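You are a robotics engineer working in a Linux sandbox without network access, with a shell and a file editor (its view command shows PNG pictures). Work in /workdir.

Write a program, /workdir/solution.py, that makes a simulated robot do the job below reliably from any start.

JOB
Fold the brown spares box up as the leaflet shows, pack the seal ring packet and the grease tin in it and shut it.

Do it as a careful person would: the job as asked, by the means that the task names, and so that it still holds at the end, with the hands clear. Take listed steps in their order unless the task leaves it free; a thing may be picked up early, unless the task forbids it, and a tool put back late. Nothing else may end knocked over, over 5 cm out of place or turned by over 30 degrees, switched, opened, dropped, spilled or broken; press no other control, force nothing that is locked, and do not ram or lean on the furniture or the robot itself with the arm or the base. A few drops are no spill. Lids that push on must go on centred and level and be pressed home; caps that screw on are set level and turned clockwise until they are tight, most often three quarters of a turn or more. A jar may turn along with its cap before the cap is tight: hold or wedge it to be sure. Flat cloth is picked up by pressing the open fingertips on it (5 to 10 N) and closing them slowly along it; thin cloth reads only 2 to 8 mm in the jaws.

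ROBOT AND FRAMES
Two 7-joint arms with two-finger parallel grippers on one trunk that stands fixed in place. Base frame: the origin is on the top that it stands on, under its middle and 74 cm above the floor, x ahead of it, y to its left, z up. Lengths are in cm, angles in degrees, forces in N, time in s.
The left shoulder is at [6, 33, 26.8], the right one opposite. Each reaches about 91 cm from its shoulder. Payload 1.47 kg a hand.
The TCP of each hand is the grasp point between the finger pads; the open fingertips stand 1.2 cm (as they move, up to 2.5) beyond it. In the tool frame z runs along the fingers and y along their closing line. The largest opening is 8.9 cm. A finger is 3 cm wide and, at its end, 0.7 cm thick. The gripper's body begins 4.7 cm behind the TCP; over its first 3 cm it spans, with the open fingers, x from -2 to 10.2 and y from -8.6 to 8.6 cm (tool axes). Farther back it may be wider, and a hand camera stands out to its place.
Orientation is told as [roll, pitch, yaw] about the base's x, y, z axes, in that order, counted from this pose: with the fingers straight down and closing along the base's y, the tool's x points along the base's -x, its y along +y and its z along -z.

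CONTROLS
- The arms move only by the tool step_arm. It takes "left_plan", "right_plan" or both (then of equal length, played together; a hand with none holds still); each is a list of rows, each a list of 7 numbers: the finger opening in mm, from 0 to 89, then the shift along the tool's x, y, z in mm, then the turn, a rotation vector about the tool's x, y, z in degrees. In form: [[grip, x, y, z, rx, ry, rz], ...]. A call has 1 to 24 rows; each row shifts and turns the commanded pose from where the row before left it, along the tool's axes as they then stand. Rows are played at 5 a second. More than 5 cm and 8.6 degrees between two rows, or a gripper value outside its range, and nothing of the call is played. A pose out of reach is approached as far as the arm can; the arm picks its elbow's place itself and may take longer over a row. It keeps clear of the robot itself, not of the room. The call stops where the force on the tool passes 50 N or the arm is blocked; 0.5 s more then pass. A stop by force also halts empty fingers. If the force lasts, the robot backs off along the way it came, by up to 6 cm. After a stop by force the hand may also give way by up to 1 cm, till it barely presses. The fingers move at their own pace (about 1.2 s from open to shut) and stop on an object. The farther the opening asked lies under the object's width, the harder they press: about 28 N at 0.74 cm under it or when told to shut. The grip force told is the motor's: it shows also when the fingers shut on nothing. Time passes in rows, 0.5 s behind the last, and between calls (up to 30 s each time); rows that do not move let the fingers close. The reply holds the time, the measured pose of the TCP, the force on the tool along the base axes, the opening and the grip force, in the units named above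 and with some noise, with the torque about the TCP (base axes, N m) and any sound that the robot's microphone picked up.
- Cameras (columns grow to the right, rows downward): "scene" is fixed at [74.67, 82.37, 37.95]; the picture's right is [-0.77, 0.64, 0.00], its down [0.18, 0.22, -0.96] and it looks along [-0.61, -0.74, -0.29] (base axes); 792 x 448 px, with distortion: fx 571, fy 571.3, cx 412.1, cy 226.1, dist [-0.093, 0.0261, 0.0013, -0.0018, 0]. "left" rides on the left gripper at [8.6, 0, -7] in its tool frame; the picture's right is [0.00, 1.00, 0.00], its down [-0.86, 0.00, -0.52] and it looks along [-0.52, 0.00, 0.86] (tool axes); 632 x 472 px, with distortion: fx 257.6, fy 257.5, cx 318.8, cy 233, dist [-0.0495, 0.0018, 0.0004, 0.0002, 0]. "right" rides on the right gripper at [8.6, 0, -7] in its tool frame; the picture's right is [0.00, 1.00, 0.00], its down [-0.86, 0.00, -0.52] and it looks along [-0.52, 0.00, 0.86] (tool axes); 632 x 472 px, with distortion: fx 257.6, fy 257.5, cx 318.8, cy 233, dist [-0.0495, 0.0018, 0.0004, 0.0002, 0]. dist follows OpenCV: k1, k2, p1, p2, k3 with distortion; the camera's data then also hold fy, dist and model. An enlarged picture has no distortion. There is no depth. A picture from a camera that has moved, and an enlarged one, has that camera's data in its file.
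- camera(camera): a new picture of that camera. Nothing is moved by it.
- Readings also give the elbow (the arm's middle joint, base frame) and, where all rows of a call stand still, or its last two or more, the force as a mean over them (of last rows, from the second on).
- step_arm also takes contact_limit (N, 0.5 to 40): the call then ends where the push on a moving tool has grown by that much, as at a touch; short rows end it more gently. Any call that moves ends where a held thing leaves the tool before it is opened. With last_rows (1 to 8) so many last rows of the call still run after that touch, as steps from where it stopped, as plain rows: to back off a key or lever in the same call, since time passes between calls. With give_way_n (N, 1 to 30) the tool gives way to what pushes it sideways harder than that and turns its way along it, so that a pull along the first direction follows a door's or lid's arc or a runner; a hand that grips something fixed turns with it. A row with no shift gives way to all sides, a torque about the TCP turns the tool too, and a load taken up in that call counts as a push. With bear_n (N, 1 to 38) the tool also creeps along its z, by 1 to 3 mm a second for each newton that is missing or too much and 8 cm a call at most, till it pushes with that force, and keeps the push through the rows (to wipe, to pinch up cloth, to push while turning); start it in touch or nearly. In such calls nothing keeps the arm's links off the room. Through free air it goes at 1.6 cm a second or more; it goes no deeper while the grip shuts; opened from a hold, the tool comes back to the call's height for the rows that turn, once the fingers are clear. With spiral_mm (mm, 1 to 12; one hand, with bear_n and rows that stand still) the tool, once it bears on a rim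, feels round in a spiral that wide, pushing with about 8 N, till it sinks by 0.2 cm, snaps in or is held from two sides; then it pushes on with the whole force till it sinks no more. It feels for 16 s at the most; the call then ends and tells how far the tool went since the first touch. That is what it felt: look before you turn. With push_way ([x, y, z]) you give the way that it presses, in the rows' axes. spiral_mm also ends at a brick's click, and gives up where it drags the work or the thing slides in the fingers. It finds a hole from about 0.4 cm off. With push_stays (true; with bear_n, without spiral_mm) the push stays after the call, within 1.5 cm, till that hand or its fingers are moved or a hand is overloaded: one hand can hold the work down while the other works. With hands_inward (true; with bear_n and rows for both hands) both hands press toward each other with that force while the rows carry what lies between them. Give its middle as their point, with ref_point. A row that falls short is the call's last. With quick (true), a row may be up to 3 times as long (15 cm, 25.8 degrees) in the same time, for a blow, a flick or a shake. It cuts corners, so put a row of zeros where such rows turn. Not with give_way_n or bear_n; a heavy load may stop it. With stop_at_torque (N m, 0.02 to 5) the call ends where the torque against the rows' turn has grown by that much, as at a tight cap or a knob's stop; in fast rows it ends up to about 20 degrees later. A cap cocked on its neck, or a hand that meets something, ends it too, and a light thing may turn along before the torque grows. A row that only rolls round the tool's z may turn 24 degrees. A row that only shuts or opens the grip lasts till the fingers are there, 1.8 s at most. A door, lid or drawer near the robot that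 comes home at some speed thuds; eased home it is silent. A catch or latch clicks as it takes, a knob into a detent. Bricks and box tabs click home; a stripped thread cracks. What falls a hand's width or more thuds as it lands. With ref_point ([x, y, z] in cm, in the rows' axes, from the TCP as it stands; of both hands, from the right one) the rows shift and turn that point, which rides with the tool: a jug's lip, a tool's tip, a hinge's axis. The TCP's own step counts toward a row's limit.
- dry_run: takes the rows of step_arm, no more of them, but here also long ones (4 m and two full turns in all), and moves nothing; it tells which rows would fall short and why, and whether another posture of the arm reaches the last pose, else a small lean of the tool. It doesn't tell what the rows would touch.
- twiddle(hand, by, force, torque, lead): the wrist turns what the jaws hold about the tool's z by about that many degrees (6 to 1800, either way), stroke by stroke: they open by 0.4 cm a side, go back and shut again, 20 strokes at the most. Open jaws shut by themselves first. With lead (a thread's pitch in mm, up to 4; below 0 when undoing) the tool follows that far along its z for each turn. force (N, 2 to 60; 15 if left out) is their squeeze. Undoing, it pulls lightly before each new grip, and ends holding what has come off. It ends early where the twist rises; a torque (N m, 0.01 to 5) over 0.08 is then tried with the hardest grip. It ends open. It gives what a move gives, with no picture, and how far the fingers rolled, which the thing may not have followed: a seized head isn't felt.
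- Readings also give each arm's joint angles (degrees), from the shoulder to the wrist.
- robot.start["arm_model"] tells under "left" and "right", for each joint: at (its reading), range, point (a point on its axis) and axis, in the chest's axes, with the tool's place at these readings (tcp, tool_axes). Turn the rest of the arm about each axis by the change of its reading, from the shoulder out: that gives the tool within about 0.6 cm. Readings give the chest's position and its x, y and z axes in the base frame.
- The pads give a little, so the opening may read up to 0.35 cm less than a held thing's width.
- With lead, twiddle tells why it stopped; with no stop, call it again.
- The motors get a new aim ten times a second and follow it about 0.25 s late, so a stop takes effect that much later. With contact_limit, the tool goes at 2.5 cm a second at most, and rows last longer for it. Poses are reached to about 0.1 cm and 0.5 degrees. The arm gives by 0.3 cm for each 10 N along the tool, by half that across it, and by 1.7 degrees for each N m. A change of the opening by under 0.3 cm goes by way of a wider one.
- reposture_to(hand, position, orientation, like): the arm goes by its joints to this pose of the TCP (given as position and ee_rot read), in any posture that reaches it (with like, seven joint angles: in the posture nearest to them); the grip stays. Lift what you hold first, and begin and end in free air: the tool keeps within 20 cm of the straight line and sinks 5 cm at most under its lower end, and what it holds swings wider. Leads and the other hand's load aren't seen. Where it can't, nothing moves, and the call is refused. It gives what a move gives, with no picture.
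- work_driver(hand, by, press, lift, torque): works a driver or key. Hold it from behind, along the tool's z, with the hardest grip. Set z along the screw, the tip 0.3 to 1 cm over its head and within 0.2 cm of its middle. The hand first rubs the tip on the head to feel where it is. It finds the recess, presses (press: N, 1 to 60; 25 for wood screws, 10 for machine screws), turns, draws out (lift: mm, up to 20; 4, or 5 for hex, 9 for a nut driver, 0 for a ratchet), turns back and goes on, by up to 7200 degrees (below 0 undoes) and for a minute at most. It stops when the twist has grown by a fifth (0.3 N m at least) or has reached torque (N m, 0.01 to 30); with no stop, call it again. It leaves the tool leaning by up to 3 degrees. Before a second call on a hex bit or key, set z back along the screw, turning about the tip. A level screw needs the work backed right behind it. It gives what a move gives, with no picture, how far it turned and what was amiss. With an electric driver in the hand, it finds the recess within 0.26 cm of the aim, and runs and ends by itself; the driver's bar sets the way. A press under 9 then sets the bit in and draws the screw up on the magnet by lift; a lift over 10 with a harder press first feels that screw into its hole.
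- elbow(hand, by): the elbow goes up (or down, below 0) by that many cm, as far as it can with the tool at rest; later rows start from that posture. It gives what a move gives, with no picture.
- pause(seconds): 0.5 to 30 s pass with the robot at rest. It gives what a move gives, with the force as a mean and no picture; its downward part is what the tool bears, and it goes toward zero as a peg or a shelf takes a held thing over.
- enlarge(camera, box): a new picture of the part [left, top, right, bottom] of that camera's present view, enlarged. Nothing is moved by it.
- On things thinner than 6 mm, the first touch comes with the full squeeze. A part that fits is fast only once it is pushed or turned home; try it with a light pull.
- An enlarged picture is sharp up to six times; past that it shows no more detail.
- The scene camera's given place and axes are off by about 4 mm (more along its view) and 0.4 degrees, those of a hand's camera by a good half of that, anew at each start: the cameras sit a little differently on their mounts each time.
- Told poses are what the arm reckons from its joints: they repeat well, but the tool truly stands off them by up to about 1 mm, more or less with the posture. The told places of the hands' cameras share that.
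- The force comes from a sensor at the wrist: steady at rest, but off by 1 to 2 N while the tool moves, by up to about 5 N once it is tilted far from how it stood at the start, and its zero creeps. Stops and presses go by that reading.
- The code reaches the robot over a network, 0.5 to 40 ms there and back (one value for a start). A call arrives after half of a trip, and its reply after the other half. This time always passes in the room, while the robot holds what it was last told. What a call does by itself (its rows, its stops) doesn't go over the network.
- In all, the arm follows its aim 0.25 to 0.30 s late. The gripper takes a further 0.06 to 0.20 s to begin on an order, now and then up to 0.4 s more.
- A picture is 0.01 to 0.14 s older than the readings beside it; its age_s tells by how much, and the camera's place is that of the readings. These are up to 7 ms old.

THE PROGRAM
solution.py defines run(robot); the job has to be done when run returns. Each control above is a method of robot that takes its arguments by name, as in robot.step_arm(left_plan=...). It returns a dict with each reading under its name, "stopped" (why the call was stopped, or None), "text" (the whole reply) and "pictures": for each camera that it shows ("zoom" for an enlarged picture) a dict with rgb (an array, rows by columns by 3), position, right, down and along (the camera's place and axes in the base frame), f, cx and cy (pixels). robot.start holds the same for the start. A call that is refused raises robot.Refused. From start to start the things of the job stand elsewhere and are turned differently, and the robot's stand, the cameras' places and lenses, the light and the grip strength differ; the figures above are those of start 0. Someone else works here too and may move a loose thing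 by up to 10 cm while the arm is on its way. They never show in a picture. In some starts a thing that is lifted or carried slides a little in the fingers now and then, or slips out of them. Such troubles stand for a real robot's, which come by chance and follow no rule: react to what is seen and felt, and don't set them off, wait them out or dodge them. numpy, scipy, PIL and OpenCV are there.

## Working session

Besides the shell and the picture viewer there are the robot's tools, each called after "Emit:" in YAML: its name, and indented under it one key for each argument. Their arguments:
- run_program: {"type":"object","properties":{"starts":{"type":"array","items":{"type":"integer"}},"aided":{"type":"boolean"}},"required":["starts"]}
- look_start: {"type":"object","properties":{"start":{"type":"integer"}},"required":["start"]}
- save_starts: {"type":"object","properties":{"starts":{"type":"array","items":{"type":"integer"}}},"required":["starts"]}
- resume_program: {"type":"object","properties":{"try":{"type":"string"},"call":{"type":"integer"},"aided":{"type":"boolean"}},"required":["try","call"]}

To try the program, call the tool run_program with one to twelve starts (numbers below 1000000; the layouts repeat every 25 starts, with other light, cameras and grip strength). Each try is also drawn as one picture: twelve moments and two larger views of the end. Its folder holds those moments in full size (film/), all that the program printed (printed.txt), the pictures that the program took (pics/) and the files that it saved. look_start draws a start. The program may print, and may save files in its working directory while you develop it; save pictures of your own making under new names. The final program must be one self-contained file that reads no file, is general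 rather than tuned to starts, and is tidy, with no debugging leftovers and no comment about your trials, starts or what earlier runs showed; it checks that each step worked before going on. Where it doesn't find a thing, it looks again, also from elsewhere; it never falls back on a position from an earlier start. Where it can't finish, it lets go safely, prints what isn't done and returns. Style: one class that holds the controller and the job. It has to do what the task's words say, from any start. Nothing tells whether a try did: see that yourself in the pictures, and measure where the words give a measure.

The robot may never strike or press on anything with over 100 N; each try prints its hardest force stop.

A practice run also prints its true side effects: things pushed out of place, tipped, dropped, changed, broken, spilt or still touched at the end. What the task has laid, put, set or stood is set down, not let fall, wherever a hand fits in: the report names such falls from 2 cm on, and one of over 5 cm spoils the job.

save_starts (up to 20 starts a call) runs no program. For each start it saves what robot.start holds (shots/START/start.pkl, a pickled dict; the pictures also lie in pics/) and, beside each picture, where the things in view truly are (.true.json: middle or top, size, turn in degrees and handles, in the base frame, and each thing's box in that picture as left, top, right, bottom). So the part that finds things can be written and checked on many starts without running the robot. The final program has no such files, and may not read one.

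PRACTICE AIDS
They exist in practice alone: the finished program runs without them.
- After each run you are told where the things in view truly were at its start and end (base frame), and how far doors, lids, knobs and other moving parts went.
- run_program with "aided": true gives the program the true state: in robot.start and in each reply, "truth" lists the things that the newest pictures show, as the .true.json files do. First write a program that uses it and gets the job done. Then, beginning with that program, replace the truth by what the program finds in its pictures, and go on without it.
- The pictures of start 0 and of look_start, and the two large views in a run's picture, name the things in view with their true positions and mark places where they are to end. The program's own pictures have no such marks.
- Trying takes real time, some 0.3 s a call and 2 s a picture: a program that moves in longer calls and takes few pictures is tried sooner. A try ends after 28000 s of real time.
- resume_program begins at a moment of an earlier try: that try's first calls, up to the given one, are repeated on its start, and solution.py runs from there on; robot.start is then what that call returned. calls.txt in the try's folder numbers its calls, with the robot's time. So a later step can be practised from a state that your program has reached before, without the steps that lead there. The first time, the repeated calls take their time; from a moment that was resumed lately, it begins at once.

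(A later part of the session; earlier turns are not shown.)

```bash
cd /workdir; dev/c 057 14,16,18 | cut -c1-700
```

```text
== 14 #17 @20,12,-8 
raise sides: #51 @10,14,-9 fS=14/15 nS=51/7 
raise sides: #85 @11,13,-14 fS=50/51 
far side: #111 fS=81/78 
near side: r1.4 #141 
near side: room 0.9 -> [23. -3. -6.] 2.2 2s 
set packet aside: disturbed 151 [1.6 -0.1 0.] [22.8 -27.2 84.] #158 #182 
set tin aside: disturbed 194 [0.1 0.2 -0.8] #201 #227 
move box: r1.0 #250 @18,4,-10 
move box: r0.1 rf #282 @24,-5,-6 
move box: #314 @22,-2,-6 #343 nS=14/9 
raise sides: #374 @24,-2,-6 nS=42/46 nFE=0/-6 nBE=0/-6 
near side: #399 nS=77/76 
near front ear: disturbed 411 [3.4 1.8 4.5] #420 #444 nS=72/72 nFE=84/83 
far front ear: #467 fS=71/70 fFE=84/82 
far back ear: #492 @25,-2,-6 fS=77/78 fBE=96/89 
near back ear: #519 nS=66/64 nBE=96/99 
roll front wall over: room -9.0 -> [24.5 -6. 0.] 2.8 5s 
set packet aside: #543 
move box: #569 @25,-6,0 !the front wall is not doubled up. #608 @25,-2,-0 FW=58/51 WT=0/46 IW=56/16 nS=66/77 
roll front wall over: !the edge of the card was not felt. #634 err[0.5 0.1 0.9] 
roll front wall over: !the edge of the card was not felt. #658 END t1094 real 1210 cpu 88
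== 16 #15 @20,-8,175 
raise sides: STOP35 !stopped in row 8 (right hand): the force on the tool passed  #41 @18,-8,177 B=0/7 BW=0/-7 fS=18/34 nS=26/14 
raise sides: #65 B=0/0 BW=0/-0 fS=44/47 nS=50/49 
far side: rf #91 fS=78/78 
near side: #118 nS=80/79 
near front ear: room 0.9 -> -0.2 34s r-0.2 #144 nS=76/75 nFE=84/82 
far front ear: #168 fS=76/74 fFE=84/83 
far back ear: #194 fBE=94/94 s[0.4 -0.3] 
near back ear: room 0.4 -> [23. 3. 186.] 2.6 6s 
set packet aside: touch 204 #211 s? r1.1 #240 s[0.5 -0.4] 
set tin aside: #260 s[0.4 -0.4] 
move box: #279 @23,3,186 fS=72/78 #307 nS=75/72 nBE=96/95 
roll front wall over: room 0.8 -> [26. 3. 180.] 2.8 3s 
set tin aside: disturbed 317 [-0.1 0. 0.2] [36.8 21.9 16.] #323 disturbed 331 [-0.2 0. 0.] #339 #359 
move box: #379 @26,3,180 s[0.5 -0.2] STOP402 #417 FW=91/90 WT=90/74 IW=90/104 fS=90/88 fFE=90/90 nS=90/88 nFE=90/90 s[0.5 -0.1] 
lock front wall: (click, click) #435 WT=90/81 IW=90/98 
back wall up: rf #489 BW=33/33 
raise wings: room -0.7 -> [23. 6. 174.] 2.7 4s 
move box: #513 @23,6,174 #550 @27,7,167 BW=15/24 L=0/-3 fG=84/-50 nG=65/-50 
far wing: STOP556 STOP557 r1.4 disturbed 568 [1.6 0.1 -2.6] #576 fG=46/-20 nG=65/-38 disturbed 592 [-5. -0.7 8.8] #600 fG=30/-20 r1.2 #624 BW=22/24 fG=0/-15 nG=65/-15 
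raise wings: #664 fG=66/-50 nG=86/-50 
far wing: disturbed 677 [-3.7 0.7 2.] #687 fG=66/-35 nG=86/-36 #716 BW=22/21 fG=33/-16 nG=86/-15 
raise wings: disturbed 725 [-1.6 2.6 -1.9] #733 fG=0/-16 nG=60/-15 #767 fG=76/-52 nG=89/-49 
near wing: disturbed 776 [9.2 4.2 26.6] #784 err[0.1 0. 1.7] BW=16/20 fG=76/-19 nG=50/-37 disturbed 793 [1.2 1.5 -2.2] #800 err[-0. 0. 2.2] nG=72/-37 #827 fG=76/-16 nG=0/-15 END t1472 real 1713 cpu 145
== 18 #16 @15,-12,183 
raise sides: #53 @6,-13,190 fS=14/12 nS=48/7 
raise sides: room 0.7 -> -0.2 22s r-0.2 #87 fS=51/52 
far side: room 0.0 -> [23. 12. 168.] 2.4 5s 
set packet aside: rf r0.0 #111 s? 
set tin aside: disturbed 119 [-0.1 -0.2 1.] #127 s? g? The grease tin touched something on its way down. #154 s? g? 
move box: r-0.8 #177 @12,-4,185 s? g? 
move box: r0.6 #199 @18,4,178 s? g? 
move box: #224 @23,12,170 s? g[0.9 0.2] #253 fS=76/79 s? g[0.9 1.2] 
near side: disturbed 266 [-1.9 0.2 -6.] #272 nS=5/9 s? g[0.9 0.6] #296 err[-0.5 -0.1 0.4] s? g[0.5 0.5] 
raise sides: r0.0 rf #330 @24,12,172 nS=49/46 nFE=0/-4 s? g[0.9 0.8] 
near side: #356 nS=77/77 s? g[0.5 1.3] 
near front ear: room -0.9 -> [26. 12. 156.] 1.9 19s 
set tin aside: disturbed 364 [0. 0. 0.] [45.8 19.1 -4.] #370 s? g[0.8 0.5] r1.0 disturbed 378 [0.1 0.1 -0.5] #386 s? g[0.6 1.2] disturbed 392 [0. 0. 0.] [45.5 19.3 2.] #399 s? g[0.5 0.8] r0.5 disturbed 411 [0. 0. 0.] #421 s? g[0.4 1.2] !things are not where they were seen. #426 s? 
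move box: #448 @26,12,156 s? g[1. 1.2] disturbed 459 [-12.5 3.3 -4.2] STOP463 STOP465 #472 s? g[0.6 0.6] #501 @27,8,148 nFE=17/16 s? 
near front ear: #528 nFE=85/85 s? g[0.8 0.1] 
far front ear: room -9.0 -> [23. 12. 168.] 2.8 4s 
set tin aside: disturbed 536 [0. 0. 0.] [46.6 17. 4.] #545 s? g[0.9 0.1] disturbed 551 [0. 0. 0.] [46.9 15.1 12.] #558 s? g[0.7 0.3] disturbed 565 [0. 0. 0.] #574 s? g[1.1 0.1] disturbed 584 [0. 0. 0.] [47.7 15.9 7.5] #595 s? g[0.6 0.7] !things are not where they were seen. #599 s? g[0.5 0.3] END t1047 real 1218 cpu 130
```

```bash
cd /workdir; for s in 2 14 18 0 6; do bash dev/s 057_start$s "RAISE THE SIDES" 1 17 | cut -c1-110 | awk 'NR==2||NR>4'; done
```

```text
  room 2.2 [(l, (7.5, 180, 15)), (r, (7.5, 0, 15))]
30 l[12.7 -0.2 0.2] r[-11.2 0.1 2.6] [0. -0.2 -0.1]
31 l[23.7 -0.7 -0.1] r[-23.7 0.3 2.2] [0. -0.1 -0.1]
32 l[26.4 -0.3 0.5] r[-27.5 -0.1 2.3] fS=3 [0.1 -0.1 0.5]
33 l[27.1 0.5 0.8] r[-27.4 -0.1 2.3] [0.1 -0.1 0.5]
34 l[0.2 -0.5 -0.3] r[0.8 -0.1 -0.2] fS=13 nS=9 [-1.3 -0.1 0.5]
35 l[-0.4 0.9 3.] r[1.6 -2.2 6.] BW=-2 fS=10 nS=3 B=3 [-1.6 -0. 0.5]
37 l[7.3 -0.5 2.] r[-3.6 -0.2 5.5] BW=0 B=0 [-4.5 0.4 0.5]
39 r[0.7 -1.5 3.5] nS=7 [-5.1 0.4 0.5]
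40 l[0.3 -0.3 -0.5] r[1.4 0.3 2.3] [-8.4 0.9 0.5]
   SHORT 41 [ (row 1: the arm would meet the other arm; short by 0.5 cm and 0.0 degrees)]
41 l[0.4 -0.3 0.] r[0.2 -0.3 0.] [-8.5 0.9 0.5]
   SHORT 42 [ (row 1: the arm would meet the other arm; short by 1.1 cm and 0.0 degrees)]
42 l[0.5 -0.1 -0.3] r[0.4 -0.3 0.] [-8.5 0.9 0.5]
  room 2.8 [(l, (4, 0, 15)), (r, (4, 0, -15))]
32 l[10.8 0.6 -0.2] r[-10.8 0.7 3.3] [-0.1 -0.1 0.2]
33 l[23.5 0.8 1.1] r[-20.7 0.1 4.3] fS=4 [-0.2 -0.1 0.2]
34 l[28.3 0.7 1.1] r[-25.8 0.5 3.9] [-0.3 -0.1 0.2]
35 l[12.7 0.6 5.6] r[-17.4 -0.2 1.6] fS=44 nS=35 nFE=-3 [-0.2 -0.2 0.2]
36 l[-0.1 0.2 -0.1] r[2.6 -0.9 7.4] BW=-3 fS=18 nS=4 nFE=-0 B=4 [-2.1 0.2 0.2]
38 l[7.9 1. 2.1] r[-3.9 -1.2 8.8] BW=-0 fS=12 nS=0 B=0 [-4.5 0.7 -0.4]
40 r[0.4 -2.5 6.1] fS=15 nS=7 [-5. 0.6 0.2]
41 l[-0.3 0.1 0.] r[1.5 0.8 3.5] [-9.7 1.5 -1.5]
42 l[-0.4 0.8 -0.5] r[0.1 0.1 0.] [-9.7 1.5 -1.5]
  #51 t94 [10.2 14. -9.4] err [0.2 0. 0.4] fS=14/15 nS=51/7
  room 2.3 [(r, (-4, 180, 15)), (l, (-4, 0, 15))]
34 l[-11.1 0. 4.8] r[11.9 -0.9 0.7] [0.1 -0. -0.1]
35 l[-24.2 1.6 2.6] r[23.3 -1. 0.2] fS=3 [0.1 0.1 -0.1]
36 l[-27.8 1.5 4.2] r[26. 0.2 0.6] [0.1 0.1 -0.1]
37 l[-27.6 1.7 3.9] r[27.6 -0.8 0.9] [0.1 0.1 -0.1]
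38 l[-0.5 0.1 0.5] r[0.7 -0.9 0.2] fS=13 nS=9 [-1.2 -0.1 1.6]
39 l[1.2 -0.6 7.9] r[0.1 0.2 2.3] BW=-2 nS=3 B=3 [-1.5 -0. 2.2]
41 l[-3.8 0.5 7.3] r[6.6 -1.3 1.8] BW=0 nS=0 B=0 [-4.3 -0.3 2.8]
43 l[0.1 -1.8 6.4] nS=7 [-4.9 -0.4 3.3]
44 l[0.9 0.2 4.8] r[0.1 -0.8 -0.2] [-8.7 -0.3 7.4]
45 l[-0.1 0.5 0.4] r[0.2 -0.8 -0.1] [-8.7 -0.3 7.4]
  #53 t97 [6.3 -12.7 190.1] err [0. 0. -0.3] fS=14/12 nS=48/7
  room 2.8 [(l, (4, 0, 15)), (r, (4, 0, 0))]
30 l[13.6 0. 2.7] r[-11.4 0. 4.2] [0. 0.1 -0.2]
31 l[25.5 -0. 0.5] r[-23.4 0.3 5.1] [-0.2 -0. -0.2]
32 l[28.8 -0.4 0.9] r[-25.7 -0.9 5.3] [-0.2 -0. -0.2]
33 l[13.7 -0.4 5.3] r[-16.3 -2.3 6.4] fS=40 nS=39 [0. -0. 0.4]
34 l[14.5 -0.7 2.8] r[-15.2 -1.2 3.9] fS=1 nS=0 [0. 0.1 0.4]
   STOP 36 step_arm stopped in row 8 (left hand): the force on the tool passed its limit at 56 N (th
36 l[3.1 0.7 0.7] r[-2.2 -0.3 1.] fS=66 [-0.4 -0. -0.2]
Trying to raise the sides: stopped in row 8 (left hand): the force on the tool passed its limit at 56 N (the r
37 l[0. 0.2 -0.2] r[0.2 -0. -0.5] BW=-5 fS=34 nS=13 B=6 [-2. -0.7 -1.3]
  #47 t82 [16.1 13.4 10.8] err [-0.3 -0.2 -0.2] B=0/6 BW=0/-5 fS=18/34 nS=30/13
  room 2.8 [(r, (-7.5, 0, -15)), (l, (-7.5, 0, 0))]
36 l[-12.9 -0.4 0.3] r[11.9 0.1 -0.3] [0.1 0.1 -0.3]
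37 l[-23.9 -0.2 0.5] r[23.3 -0.6 0.1] fS=6 [0.2 -0. -1.1]
38 l[-26.5 0.2 0.4] r[26.2 -0.3 0.7] [0.2 -0. -1.1]
39 l[-28. 0.4 0.6] r[27. -0.8 0.9] [0.2 -0. -1.1]
40 l[-14.7 0.2 5.5] r[11.7 -1.7 5.8] fS=46 nS=41 [0.4 0.1 -0.3]
41 l[-12.8 0.6 3.] r[15.1 0.3 3.5] fS=5 nS=2 [0.3 -0. -0.3]
   STOP 43 step_arm stopped in row 14 (right hand): the arm was blocked; the commanded pose is now t
43 l[-2. -1.2 1.] r[1. 0.1 0.6] fS=28 [-0.5 -0.7 -1.1]
Trying to raise the sides: stopped in row 14 (right hand): the arm was blocked; the commanded pose is now the 
44 l[0.2 -0.8 -0.1] r[-0.8 -0.2 0.2] fS=30 nS=9 [-0.5 -0.6 -1.1]
  #50 t87 [22.6 5.4 37.1] err [0. -0. 0.3] fS=24/30 nS=12/9 s?
```

```bash
cd /workdir; bash dev/s 057_start10 "SHUT" 1 34 | cut -c1-110; bash dev/s 057_start0 "FOLD THE BACK" 1 60 | cut -c1-100 | awk 'NR<4||NR%3==0||NR>36'
```

```text
SHUT THE LID
  room 1.6 [(l, (3, 0, 0)), (r, (3, 180, 28))]
656 l[-0.2 0. 0.] r[0.1 -0.2 0.1] [-0. -0. 0.7]
657 l[-0.4 0.4 -0.1] FL=82 [-0. -0. 0.7]
658 l[-0.2 1.8 0.5] FL=85 [-0. -0. 0.7]
659 l[-1.1 3.5 2.6] FL=89 [-0. -0. 0.7]
660 l[0. 4.6 2.3] r[-0.1 -2.8 0.2] [-0. -0. 0.7]
661 l[-0.1 5. 2.1] r[-0. -3.1 0.3] [-0. -0. 0.7]
662 l[-0.3 5.7 1.9] r[-0.2 -4.1 0.5] [-0. -0. 0.7]
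663 l[-0. 5.4 1.8] r[-0.2 -4.1 0.5] [-0. -0. 0.7]
664 l[-0.2 6.6 0.7] r[-0.1 -6.2 1.] FL=86 [-0. -0. 0.7]
665 l[-0.4 8.2 1.9] r[0. -7.2 0.9] [-0. -0. 0.7]
666 l[0.5 6.9 1.5] r[0.2 -7.2 0.9] [-0. -0. 0.7]
667 l[0.1 7.6 2.3] r[0.1 -7.4 1.1] [-0. -0. 0.7]
668 l[-0.3 2. 0.8] r[0.6 -2.6 0.2] L=0 FL=80 [-0. -0. 0.7]
669 l[-0.2 4.4 1.7] r[-0.1 -3.2 0.2] [-0. -0. 0.7]
670 l[0.1 5. 2.1] r[0.1 -3.7 0.2] [-0. -0. 0.7]
671 l[-0.3 5.8 2.8] r[-0.2 -4.3 0.4] [-0. -0. 0.7]
672 l[-0.2 4.5 2.1] r[0.2 -5. 0.4] [-0. -0. 0.7]
673 l[-0.3 6.4 3.3] r[0.2 -5.1 0.6] [-0. -0. 0.7]
674 l[-0.8 0.7 0.5] BW=91 L=51 FL=63 [-0.2 -0.1 0.1]
Trying to shut the lid: a wing does not go in.
675 l[0. 0.2 0.] r[-0.1 0.2 -0.1] BW=87 L=37 [-0.5 -0.9 -1.7]
  #683 t1181 [16.3 -2.8 1.] err [-0.1 -0.1 -0.7] BW=32/38 L=28/20 FL=77/63 g[4.9 -1.]
FOLD THE BACK WALL UP
  room 2.6 [(r, (25, -90)), (l)]
565 l[-0.4 -1.1 2.8] [-0. -0.1 -0.1]
568 l[-0.7 -1. 16.5] [-0. -0.1 -0.1]
571 l[-0.7 -0.2 16.] r[-0.1 -3.1 -0.4] B=15 [-0. -0.1 -0.1]
574 l[-0.6 -0.3 15.9] r[0. -5.8 2.7] B=22 [-0. -0.1 -0.1]
577 l[-0.7 -0.5 15.9] r[0.6 -4.5 2.1] [-0. -0.1 -0.1]
580 l[-0.7 -0.3 15.8] r[0. -2.2 2.9] B=53 [-0. -0.1 -0.1]
583 l[-0.5 -0.1 16.1] r[0.6 -1.7 3.5] B=61 [-0. -0.1 -0.1]
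586 l[-0.5 -0.2 16.] r[-0.3 -1.6 3.8] B=68 [-0. -0.1 -0.1]
589 l[-0.9 0. 16.1] r[0.5 -1.2 4.7] B=84 [-0. -0.1 -0.1]
592 l[-0.7 0. 16.2] r[0.4 -2.1 4.5] [-0. -0.1 -0.1]
  #603 t1024 [25.2 0.1 -6.1] err [-0. 0. 0.2] BW=33/33
```

```bash
cd /workdir; d=runs/057_start10; ls $d | head -8 | tr '\n' ' '; grep -E '^ *(673|674|675|676)\b' $d/calls.txt | cut -c1-330; ls $d/film; bash dev/l 057_start10 | grep -n -E "nG=|fG=" | head -5 | cut -c1-150
```

```text
calls.txt film film.png log.txt pics printed.txt s101.st s1019.st 673 1148.8 s step_arm
674 1166.1 s step_arm
675 1167.6 s step_arm
676 1170.0 s step_arm
00_0s.png
01_53s.png
02_109s.png
03_180s.png
04_289s.png
05_449s.png
06_729s.png
07_900s.png
08_1107s.png
09_1368s.png
10_1687s.png
11_2028s.png
46:  #395 t661 [23.8 -2.8 18.5] err [0. -0.1 -0.1] fG=52/52 nG=46/45
49:  #422 t704 [23.9 -2.8 18.8] err [0. 0. -0.4] fG=93/95
56:  #467 t795 [23.2 -6. 11.5] err [0.1 0.1 -0.] B=0/0 nG=94/94
63:  #518 t900 [23.1 -2.9 -18.9] err [-0.1 0. -0.8] FL=77/77 fG=93/90
117:  #837 t1487 [21.9 -2.9 -1.1] err [0. 0.2 -1.1] fG=102/90
```

```bash
cd /workdir; bash dev/l 057_start14 v | awk '/#569/{on=1} /#608/{on=0} on' | sed 's/^ *\. //' | cut -c1-120 | awk 'NR==2||NR>9' | head -24; echo; bash dev/l 057_start0 v | awk '/#491/{on=1} /#530/{on=0} on' | sed 's/^ *\. //' | cut -c1-120 | awk 'NR==2||NR>9' | head -22
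```

```text
  room 1.7 [(r, (5, 0, 15)), (l)]
589 l[0. 5.1 0.2] r[-1.7 -4.6 1.4] [0.4 0.2 0.4]
590 l[-0.8 2. -0.7] r[-0.4 -1.6 0.4] g2.9 FW=84 WT=10 IW=6 BW=0 fS=90 fFE=89 nFE=86 B=0 [0.3 -0.1 -0.1]
591 l[-2.9 1. -1.7] r[4.7 -0.8 10.3] FW=91 WT=72 IW=13 fFE=97 nS=82 nFE=128 [0. 0.2 -1.3]
592 l[-0.4 0. 0.2] r[3.3 0.5 9.3] g30.0 [-0.1 0.1 -1.3]
593 l[-0.4 0.2 -0.1] r[2.7 0.5 8.] g30.0 WT=74 [-0.2 0.1 -1.3]
594 r[-1.2 0.4 5.] g60.7 FW=85 IW=6 fS=87 fFE=89 nFE=108 [0.2 1.8 0.4]
595 r[-1.2 0.6 4.8] g58.1 FW=72 WT=79 fS=83 fFE=86 nFE=91 [0.2 1.7 0.4]
596 r[-2.6 -1.1 6.9] g42.5 FW=68 fS=80 nFE=87 [0.3 1.9 -0.1]
597 r[-7. 0.5 24.4] g41.5 FW=74 IW=14 fFE=96 nFE=96 [0.3 2. -0.1]
598 r[-4.3 1.2 21.4] g42.5 FW=71 IW=32 fS=90 fFE=92 nS=90 nFE=93 [0.3 2. -0.1]
599 r[-3.8 5.5 18.3] g42.0 [0.4 1.9 -0.1]
600 r[-1.3 6.3 18.2] g41.5 IW=34 BW=-2 [0.5 1.5 -0.1]
601 r[-1.3 5.8 18.4] g41.5 fFE=89 [0.6 1.5 -0.1]
Trying to roll the front wall over: the front wall is not doubled up.
602 r[-1.9 0.1 5.1] g67.2 FW=86 WT=70 IW=21 BW=0 fS=85 fFE=92 nS=85 [0.6 2. -0.1]
603 l[-0.3 0. -0.2] r[-0.2 -0.1 -0.4] g30.0 g62.9 FW=51 WT=46 IW=16 fS=78 fFE=82 nS=77 nFE=83 [0.3 3.7 -0.7]

  room 2.8 [(r, (5, 0, 15)), (l)]
509 l[-3.3 2. 0.5] r[4.4 -0.5 7.7] FW=90 WT=76 IW=13 nS=86 nFE=118 [0.1 0.2 -1.5]
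510 l[0.3 0.1 -0.1] r[2.3 0.4 6.7] g30.0 WT=80 IW=10 nFE=112 [0. 0.2 -1.5]
511 l[0.1 -0.2 -0.4] r[2.3 0.1 6.4] g30.0 [0. 0.2 -1.5]
512 r[-1. 0.2 4.7] g60.8 nFE=100 [0.5 1.6 0.2]
513 r[-0.5 3.3 9.] g56.8 FW=87 WT=94 IW=16 nS=91 nFE=93 [0.6 1.4 0.3]
514 r[-0.1 0.3 9.3] g42.3 IW=33 [0.5 -0.1 1.4]
   STOP 515 step_arm stopped in row 3 (right hand): the held thing left the tool; the commanded pose 
516 r[-0.5 0.5 2.6] g35.3 IW=50 nFE=90 [0.6 -0.1 0.2]
516 r[-0.5 0.5 2.6] g35.3 [0.6 -0.1 0.2]
517 r[0. -0.3 2.] g36.1 IW=53 [0.5 -0.5 -0.3]
518 r[-0.5 -0.9 1.2] g25.2 WT=91 IW=71 [0.6 -0.3 -0.3]
519 r[0.2 -0.4 -0.2] g9.5 FW=90 WT=71 IW=109 nS=88 [0.7 -0.1 -0.3]
520 r[-0.4 -0.6 0.2] g9.2 [0.6 -0. -0.3]
522 r[-0.6 -0.3 0.] g31.1 IW=106 [0.6 -0. -0.3]
523 l[0.3 -0.1 0.1] r[-0.1 -0.5 -0.2] g30.0 g31.1 [0.6 -0. -0.3]
```

```bash
cd /workdir; bash dev/s 057_start10 "NEAR FRONT EAR" 1 12 | cut -c1-130;  bash dev/s 057_start10 "NEAR FRONT EAR" 2 2 | cut -c1-130; bash dev/l 057_start18 v | awk '/#472/{on=1} /#501/{on=0} on' | sed 's/^ *\. //' | cut -c1-120 | tail -n +2| head -8; bash dev/l 057_start0 | grep -B1 touched | grep room; for s in 0 6 10 14 16 18 20; do bash dev/l 057_start$s | awk '/^[A-Z][A-Z]/{n=$3 $4} /room.*\(\(/{r=$0} /^  #/{if(r!=""){print n, r; r=""}}' | sed -E 's/room [-0-9.]+ \[\([lr], //; s/, \([lr]\)\]//; s/[() ]+/ /g'; done | sort | uniq -c | awk '{$1=$1};1' | tr '\n' ';'
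```

```text
FOLD THE NEAR FRONT EAR
  room 1.9 [(r, ((16, 0), 0, 0)), (l)]
110 l[0.6 0.2 2.] [0. -0. 0.1]
111 l[-1.4 1.3 10.5] [-0.1 -0. 0.1]
112 l[-2.3 1.8 13.] [-0.1 -0. 0.1]
113 l[-2.2 2.1 13.] [-0.1 -0. 0.1]
114 l[-0.5 0.4 11.3] [-0.1 -0. 0.1]
115 l[3.8 3.6 10.6] r[-2.9 -2.6 1.8] nS=110 [2.4 1.9 11.6]
117 l[2.9 0.4 9.1] r[0.1 0.3 -0.1] nS=78 nFE=4 [2.5 1.8 12.2]
118 l[-0.6 0.1 0.2] r[-0.1 0.3 0.1] [2.4 1.9 12.2]
  #123 t221 [26.6 9.3 12.2] err [0.1 -0.2 -0.4] nFE=4/4
FOLD THE NEAR FRONT EAR
  room 2.8 [(l, ((0, 0), 0, 225)), (r)]
  room 1.8 [(l, ((16, 0), 0, 90)), (r)]
483 r[-0.4 -0.6 -0.3] [0.1 0.1 -0.3]
484 r[0.4 1.2 5.9] [0.1 0.1 -0.3]
485 r[1.3 3.1 10.8] [0.1 0.1 -0.3]
486 r[0.7 1.2 10.6] [0.1 0.1 -0.3]
487 r[0.9 2. 13.] [0.1 0.1 -0.3]
488 r[0.9 2.1 13.1] [0.1 0.1 -0.3]
489 l[-7.3 -18.8 4.1] r[3.9 10.4 21.3] FW=-8 WT=5 nS=105 nFE=33 [0.6 -4.2 -5.9]
  room 2.8 [(l, ((0, 0), 0, 0)), (r)]
  room 2.8 [(l, ((16, 0), 0, 135)), (r)]
  room 2.8 [(l, ((16, 0), 0.5, 180)), (r)]
3 BOX 0, 0 , 0.5, 180;1 BOX 16, 0 , 0, 90;1 BOX 16, 0 , 0.5, 315;1 FARBACK 0, 0 , 0, 0;1 FARBACK 0, 0 , 0, 45;1 FARBACK 0, 0 , 0, 90;1 FARBACK 12, 14 , 0, 180;1 FARBACK 12, 14 , 0, 45;1 FARBACK 16, 0 , 0, 0;1 FARBACK 16, 0 , 0, 45;1 FARFRONT 0, 0 , 0, 180;1 FARFRONT 16, 0 , 0, 0;2 FARFRONT 16, 0 , 0, 180;1 FARFRONT 16, 0 , 0, 315;1 FARFRONT 16, 0 , 0.5, 90;1 NEARBACK 12, 14 , 0, 0;1 NEARBACK 12, 14 , 0, 90;1 NEARBACK 12, 14 , 0.5, 180;1 NEARBACK 16, 0 , 0, 0;1 NEARBACK 16, 0 , 0, 135;1 NEARBACK 16, 0 , 0, 180;1 NEARBACK 16, 0 , 0.5, 180;1 NEARFRONT 0, 0 , 0, 225;1 NEARFRONT 0, 0 , 0.5, 180;1 NEARFRONT 0, 0 , 0.5, 270;1 NEARFRONT 12, -14 , 0, 315;1 NEARFRONT 16, 0 , 0, 0;1 NEARFRONT 16, 0 , 0, 180;1 NEARFRONT 16, 0 , 0.5, 45;1 NEARFRONT 16, 0 , 0.5, 90;
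```

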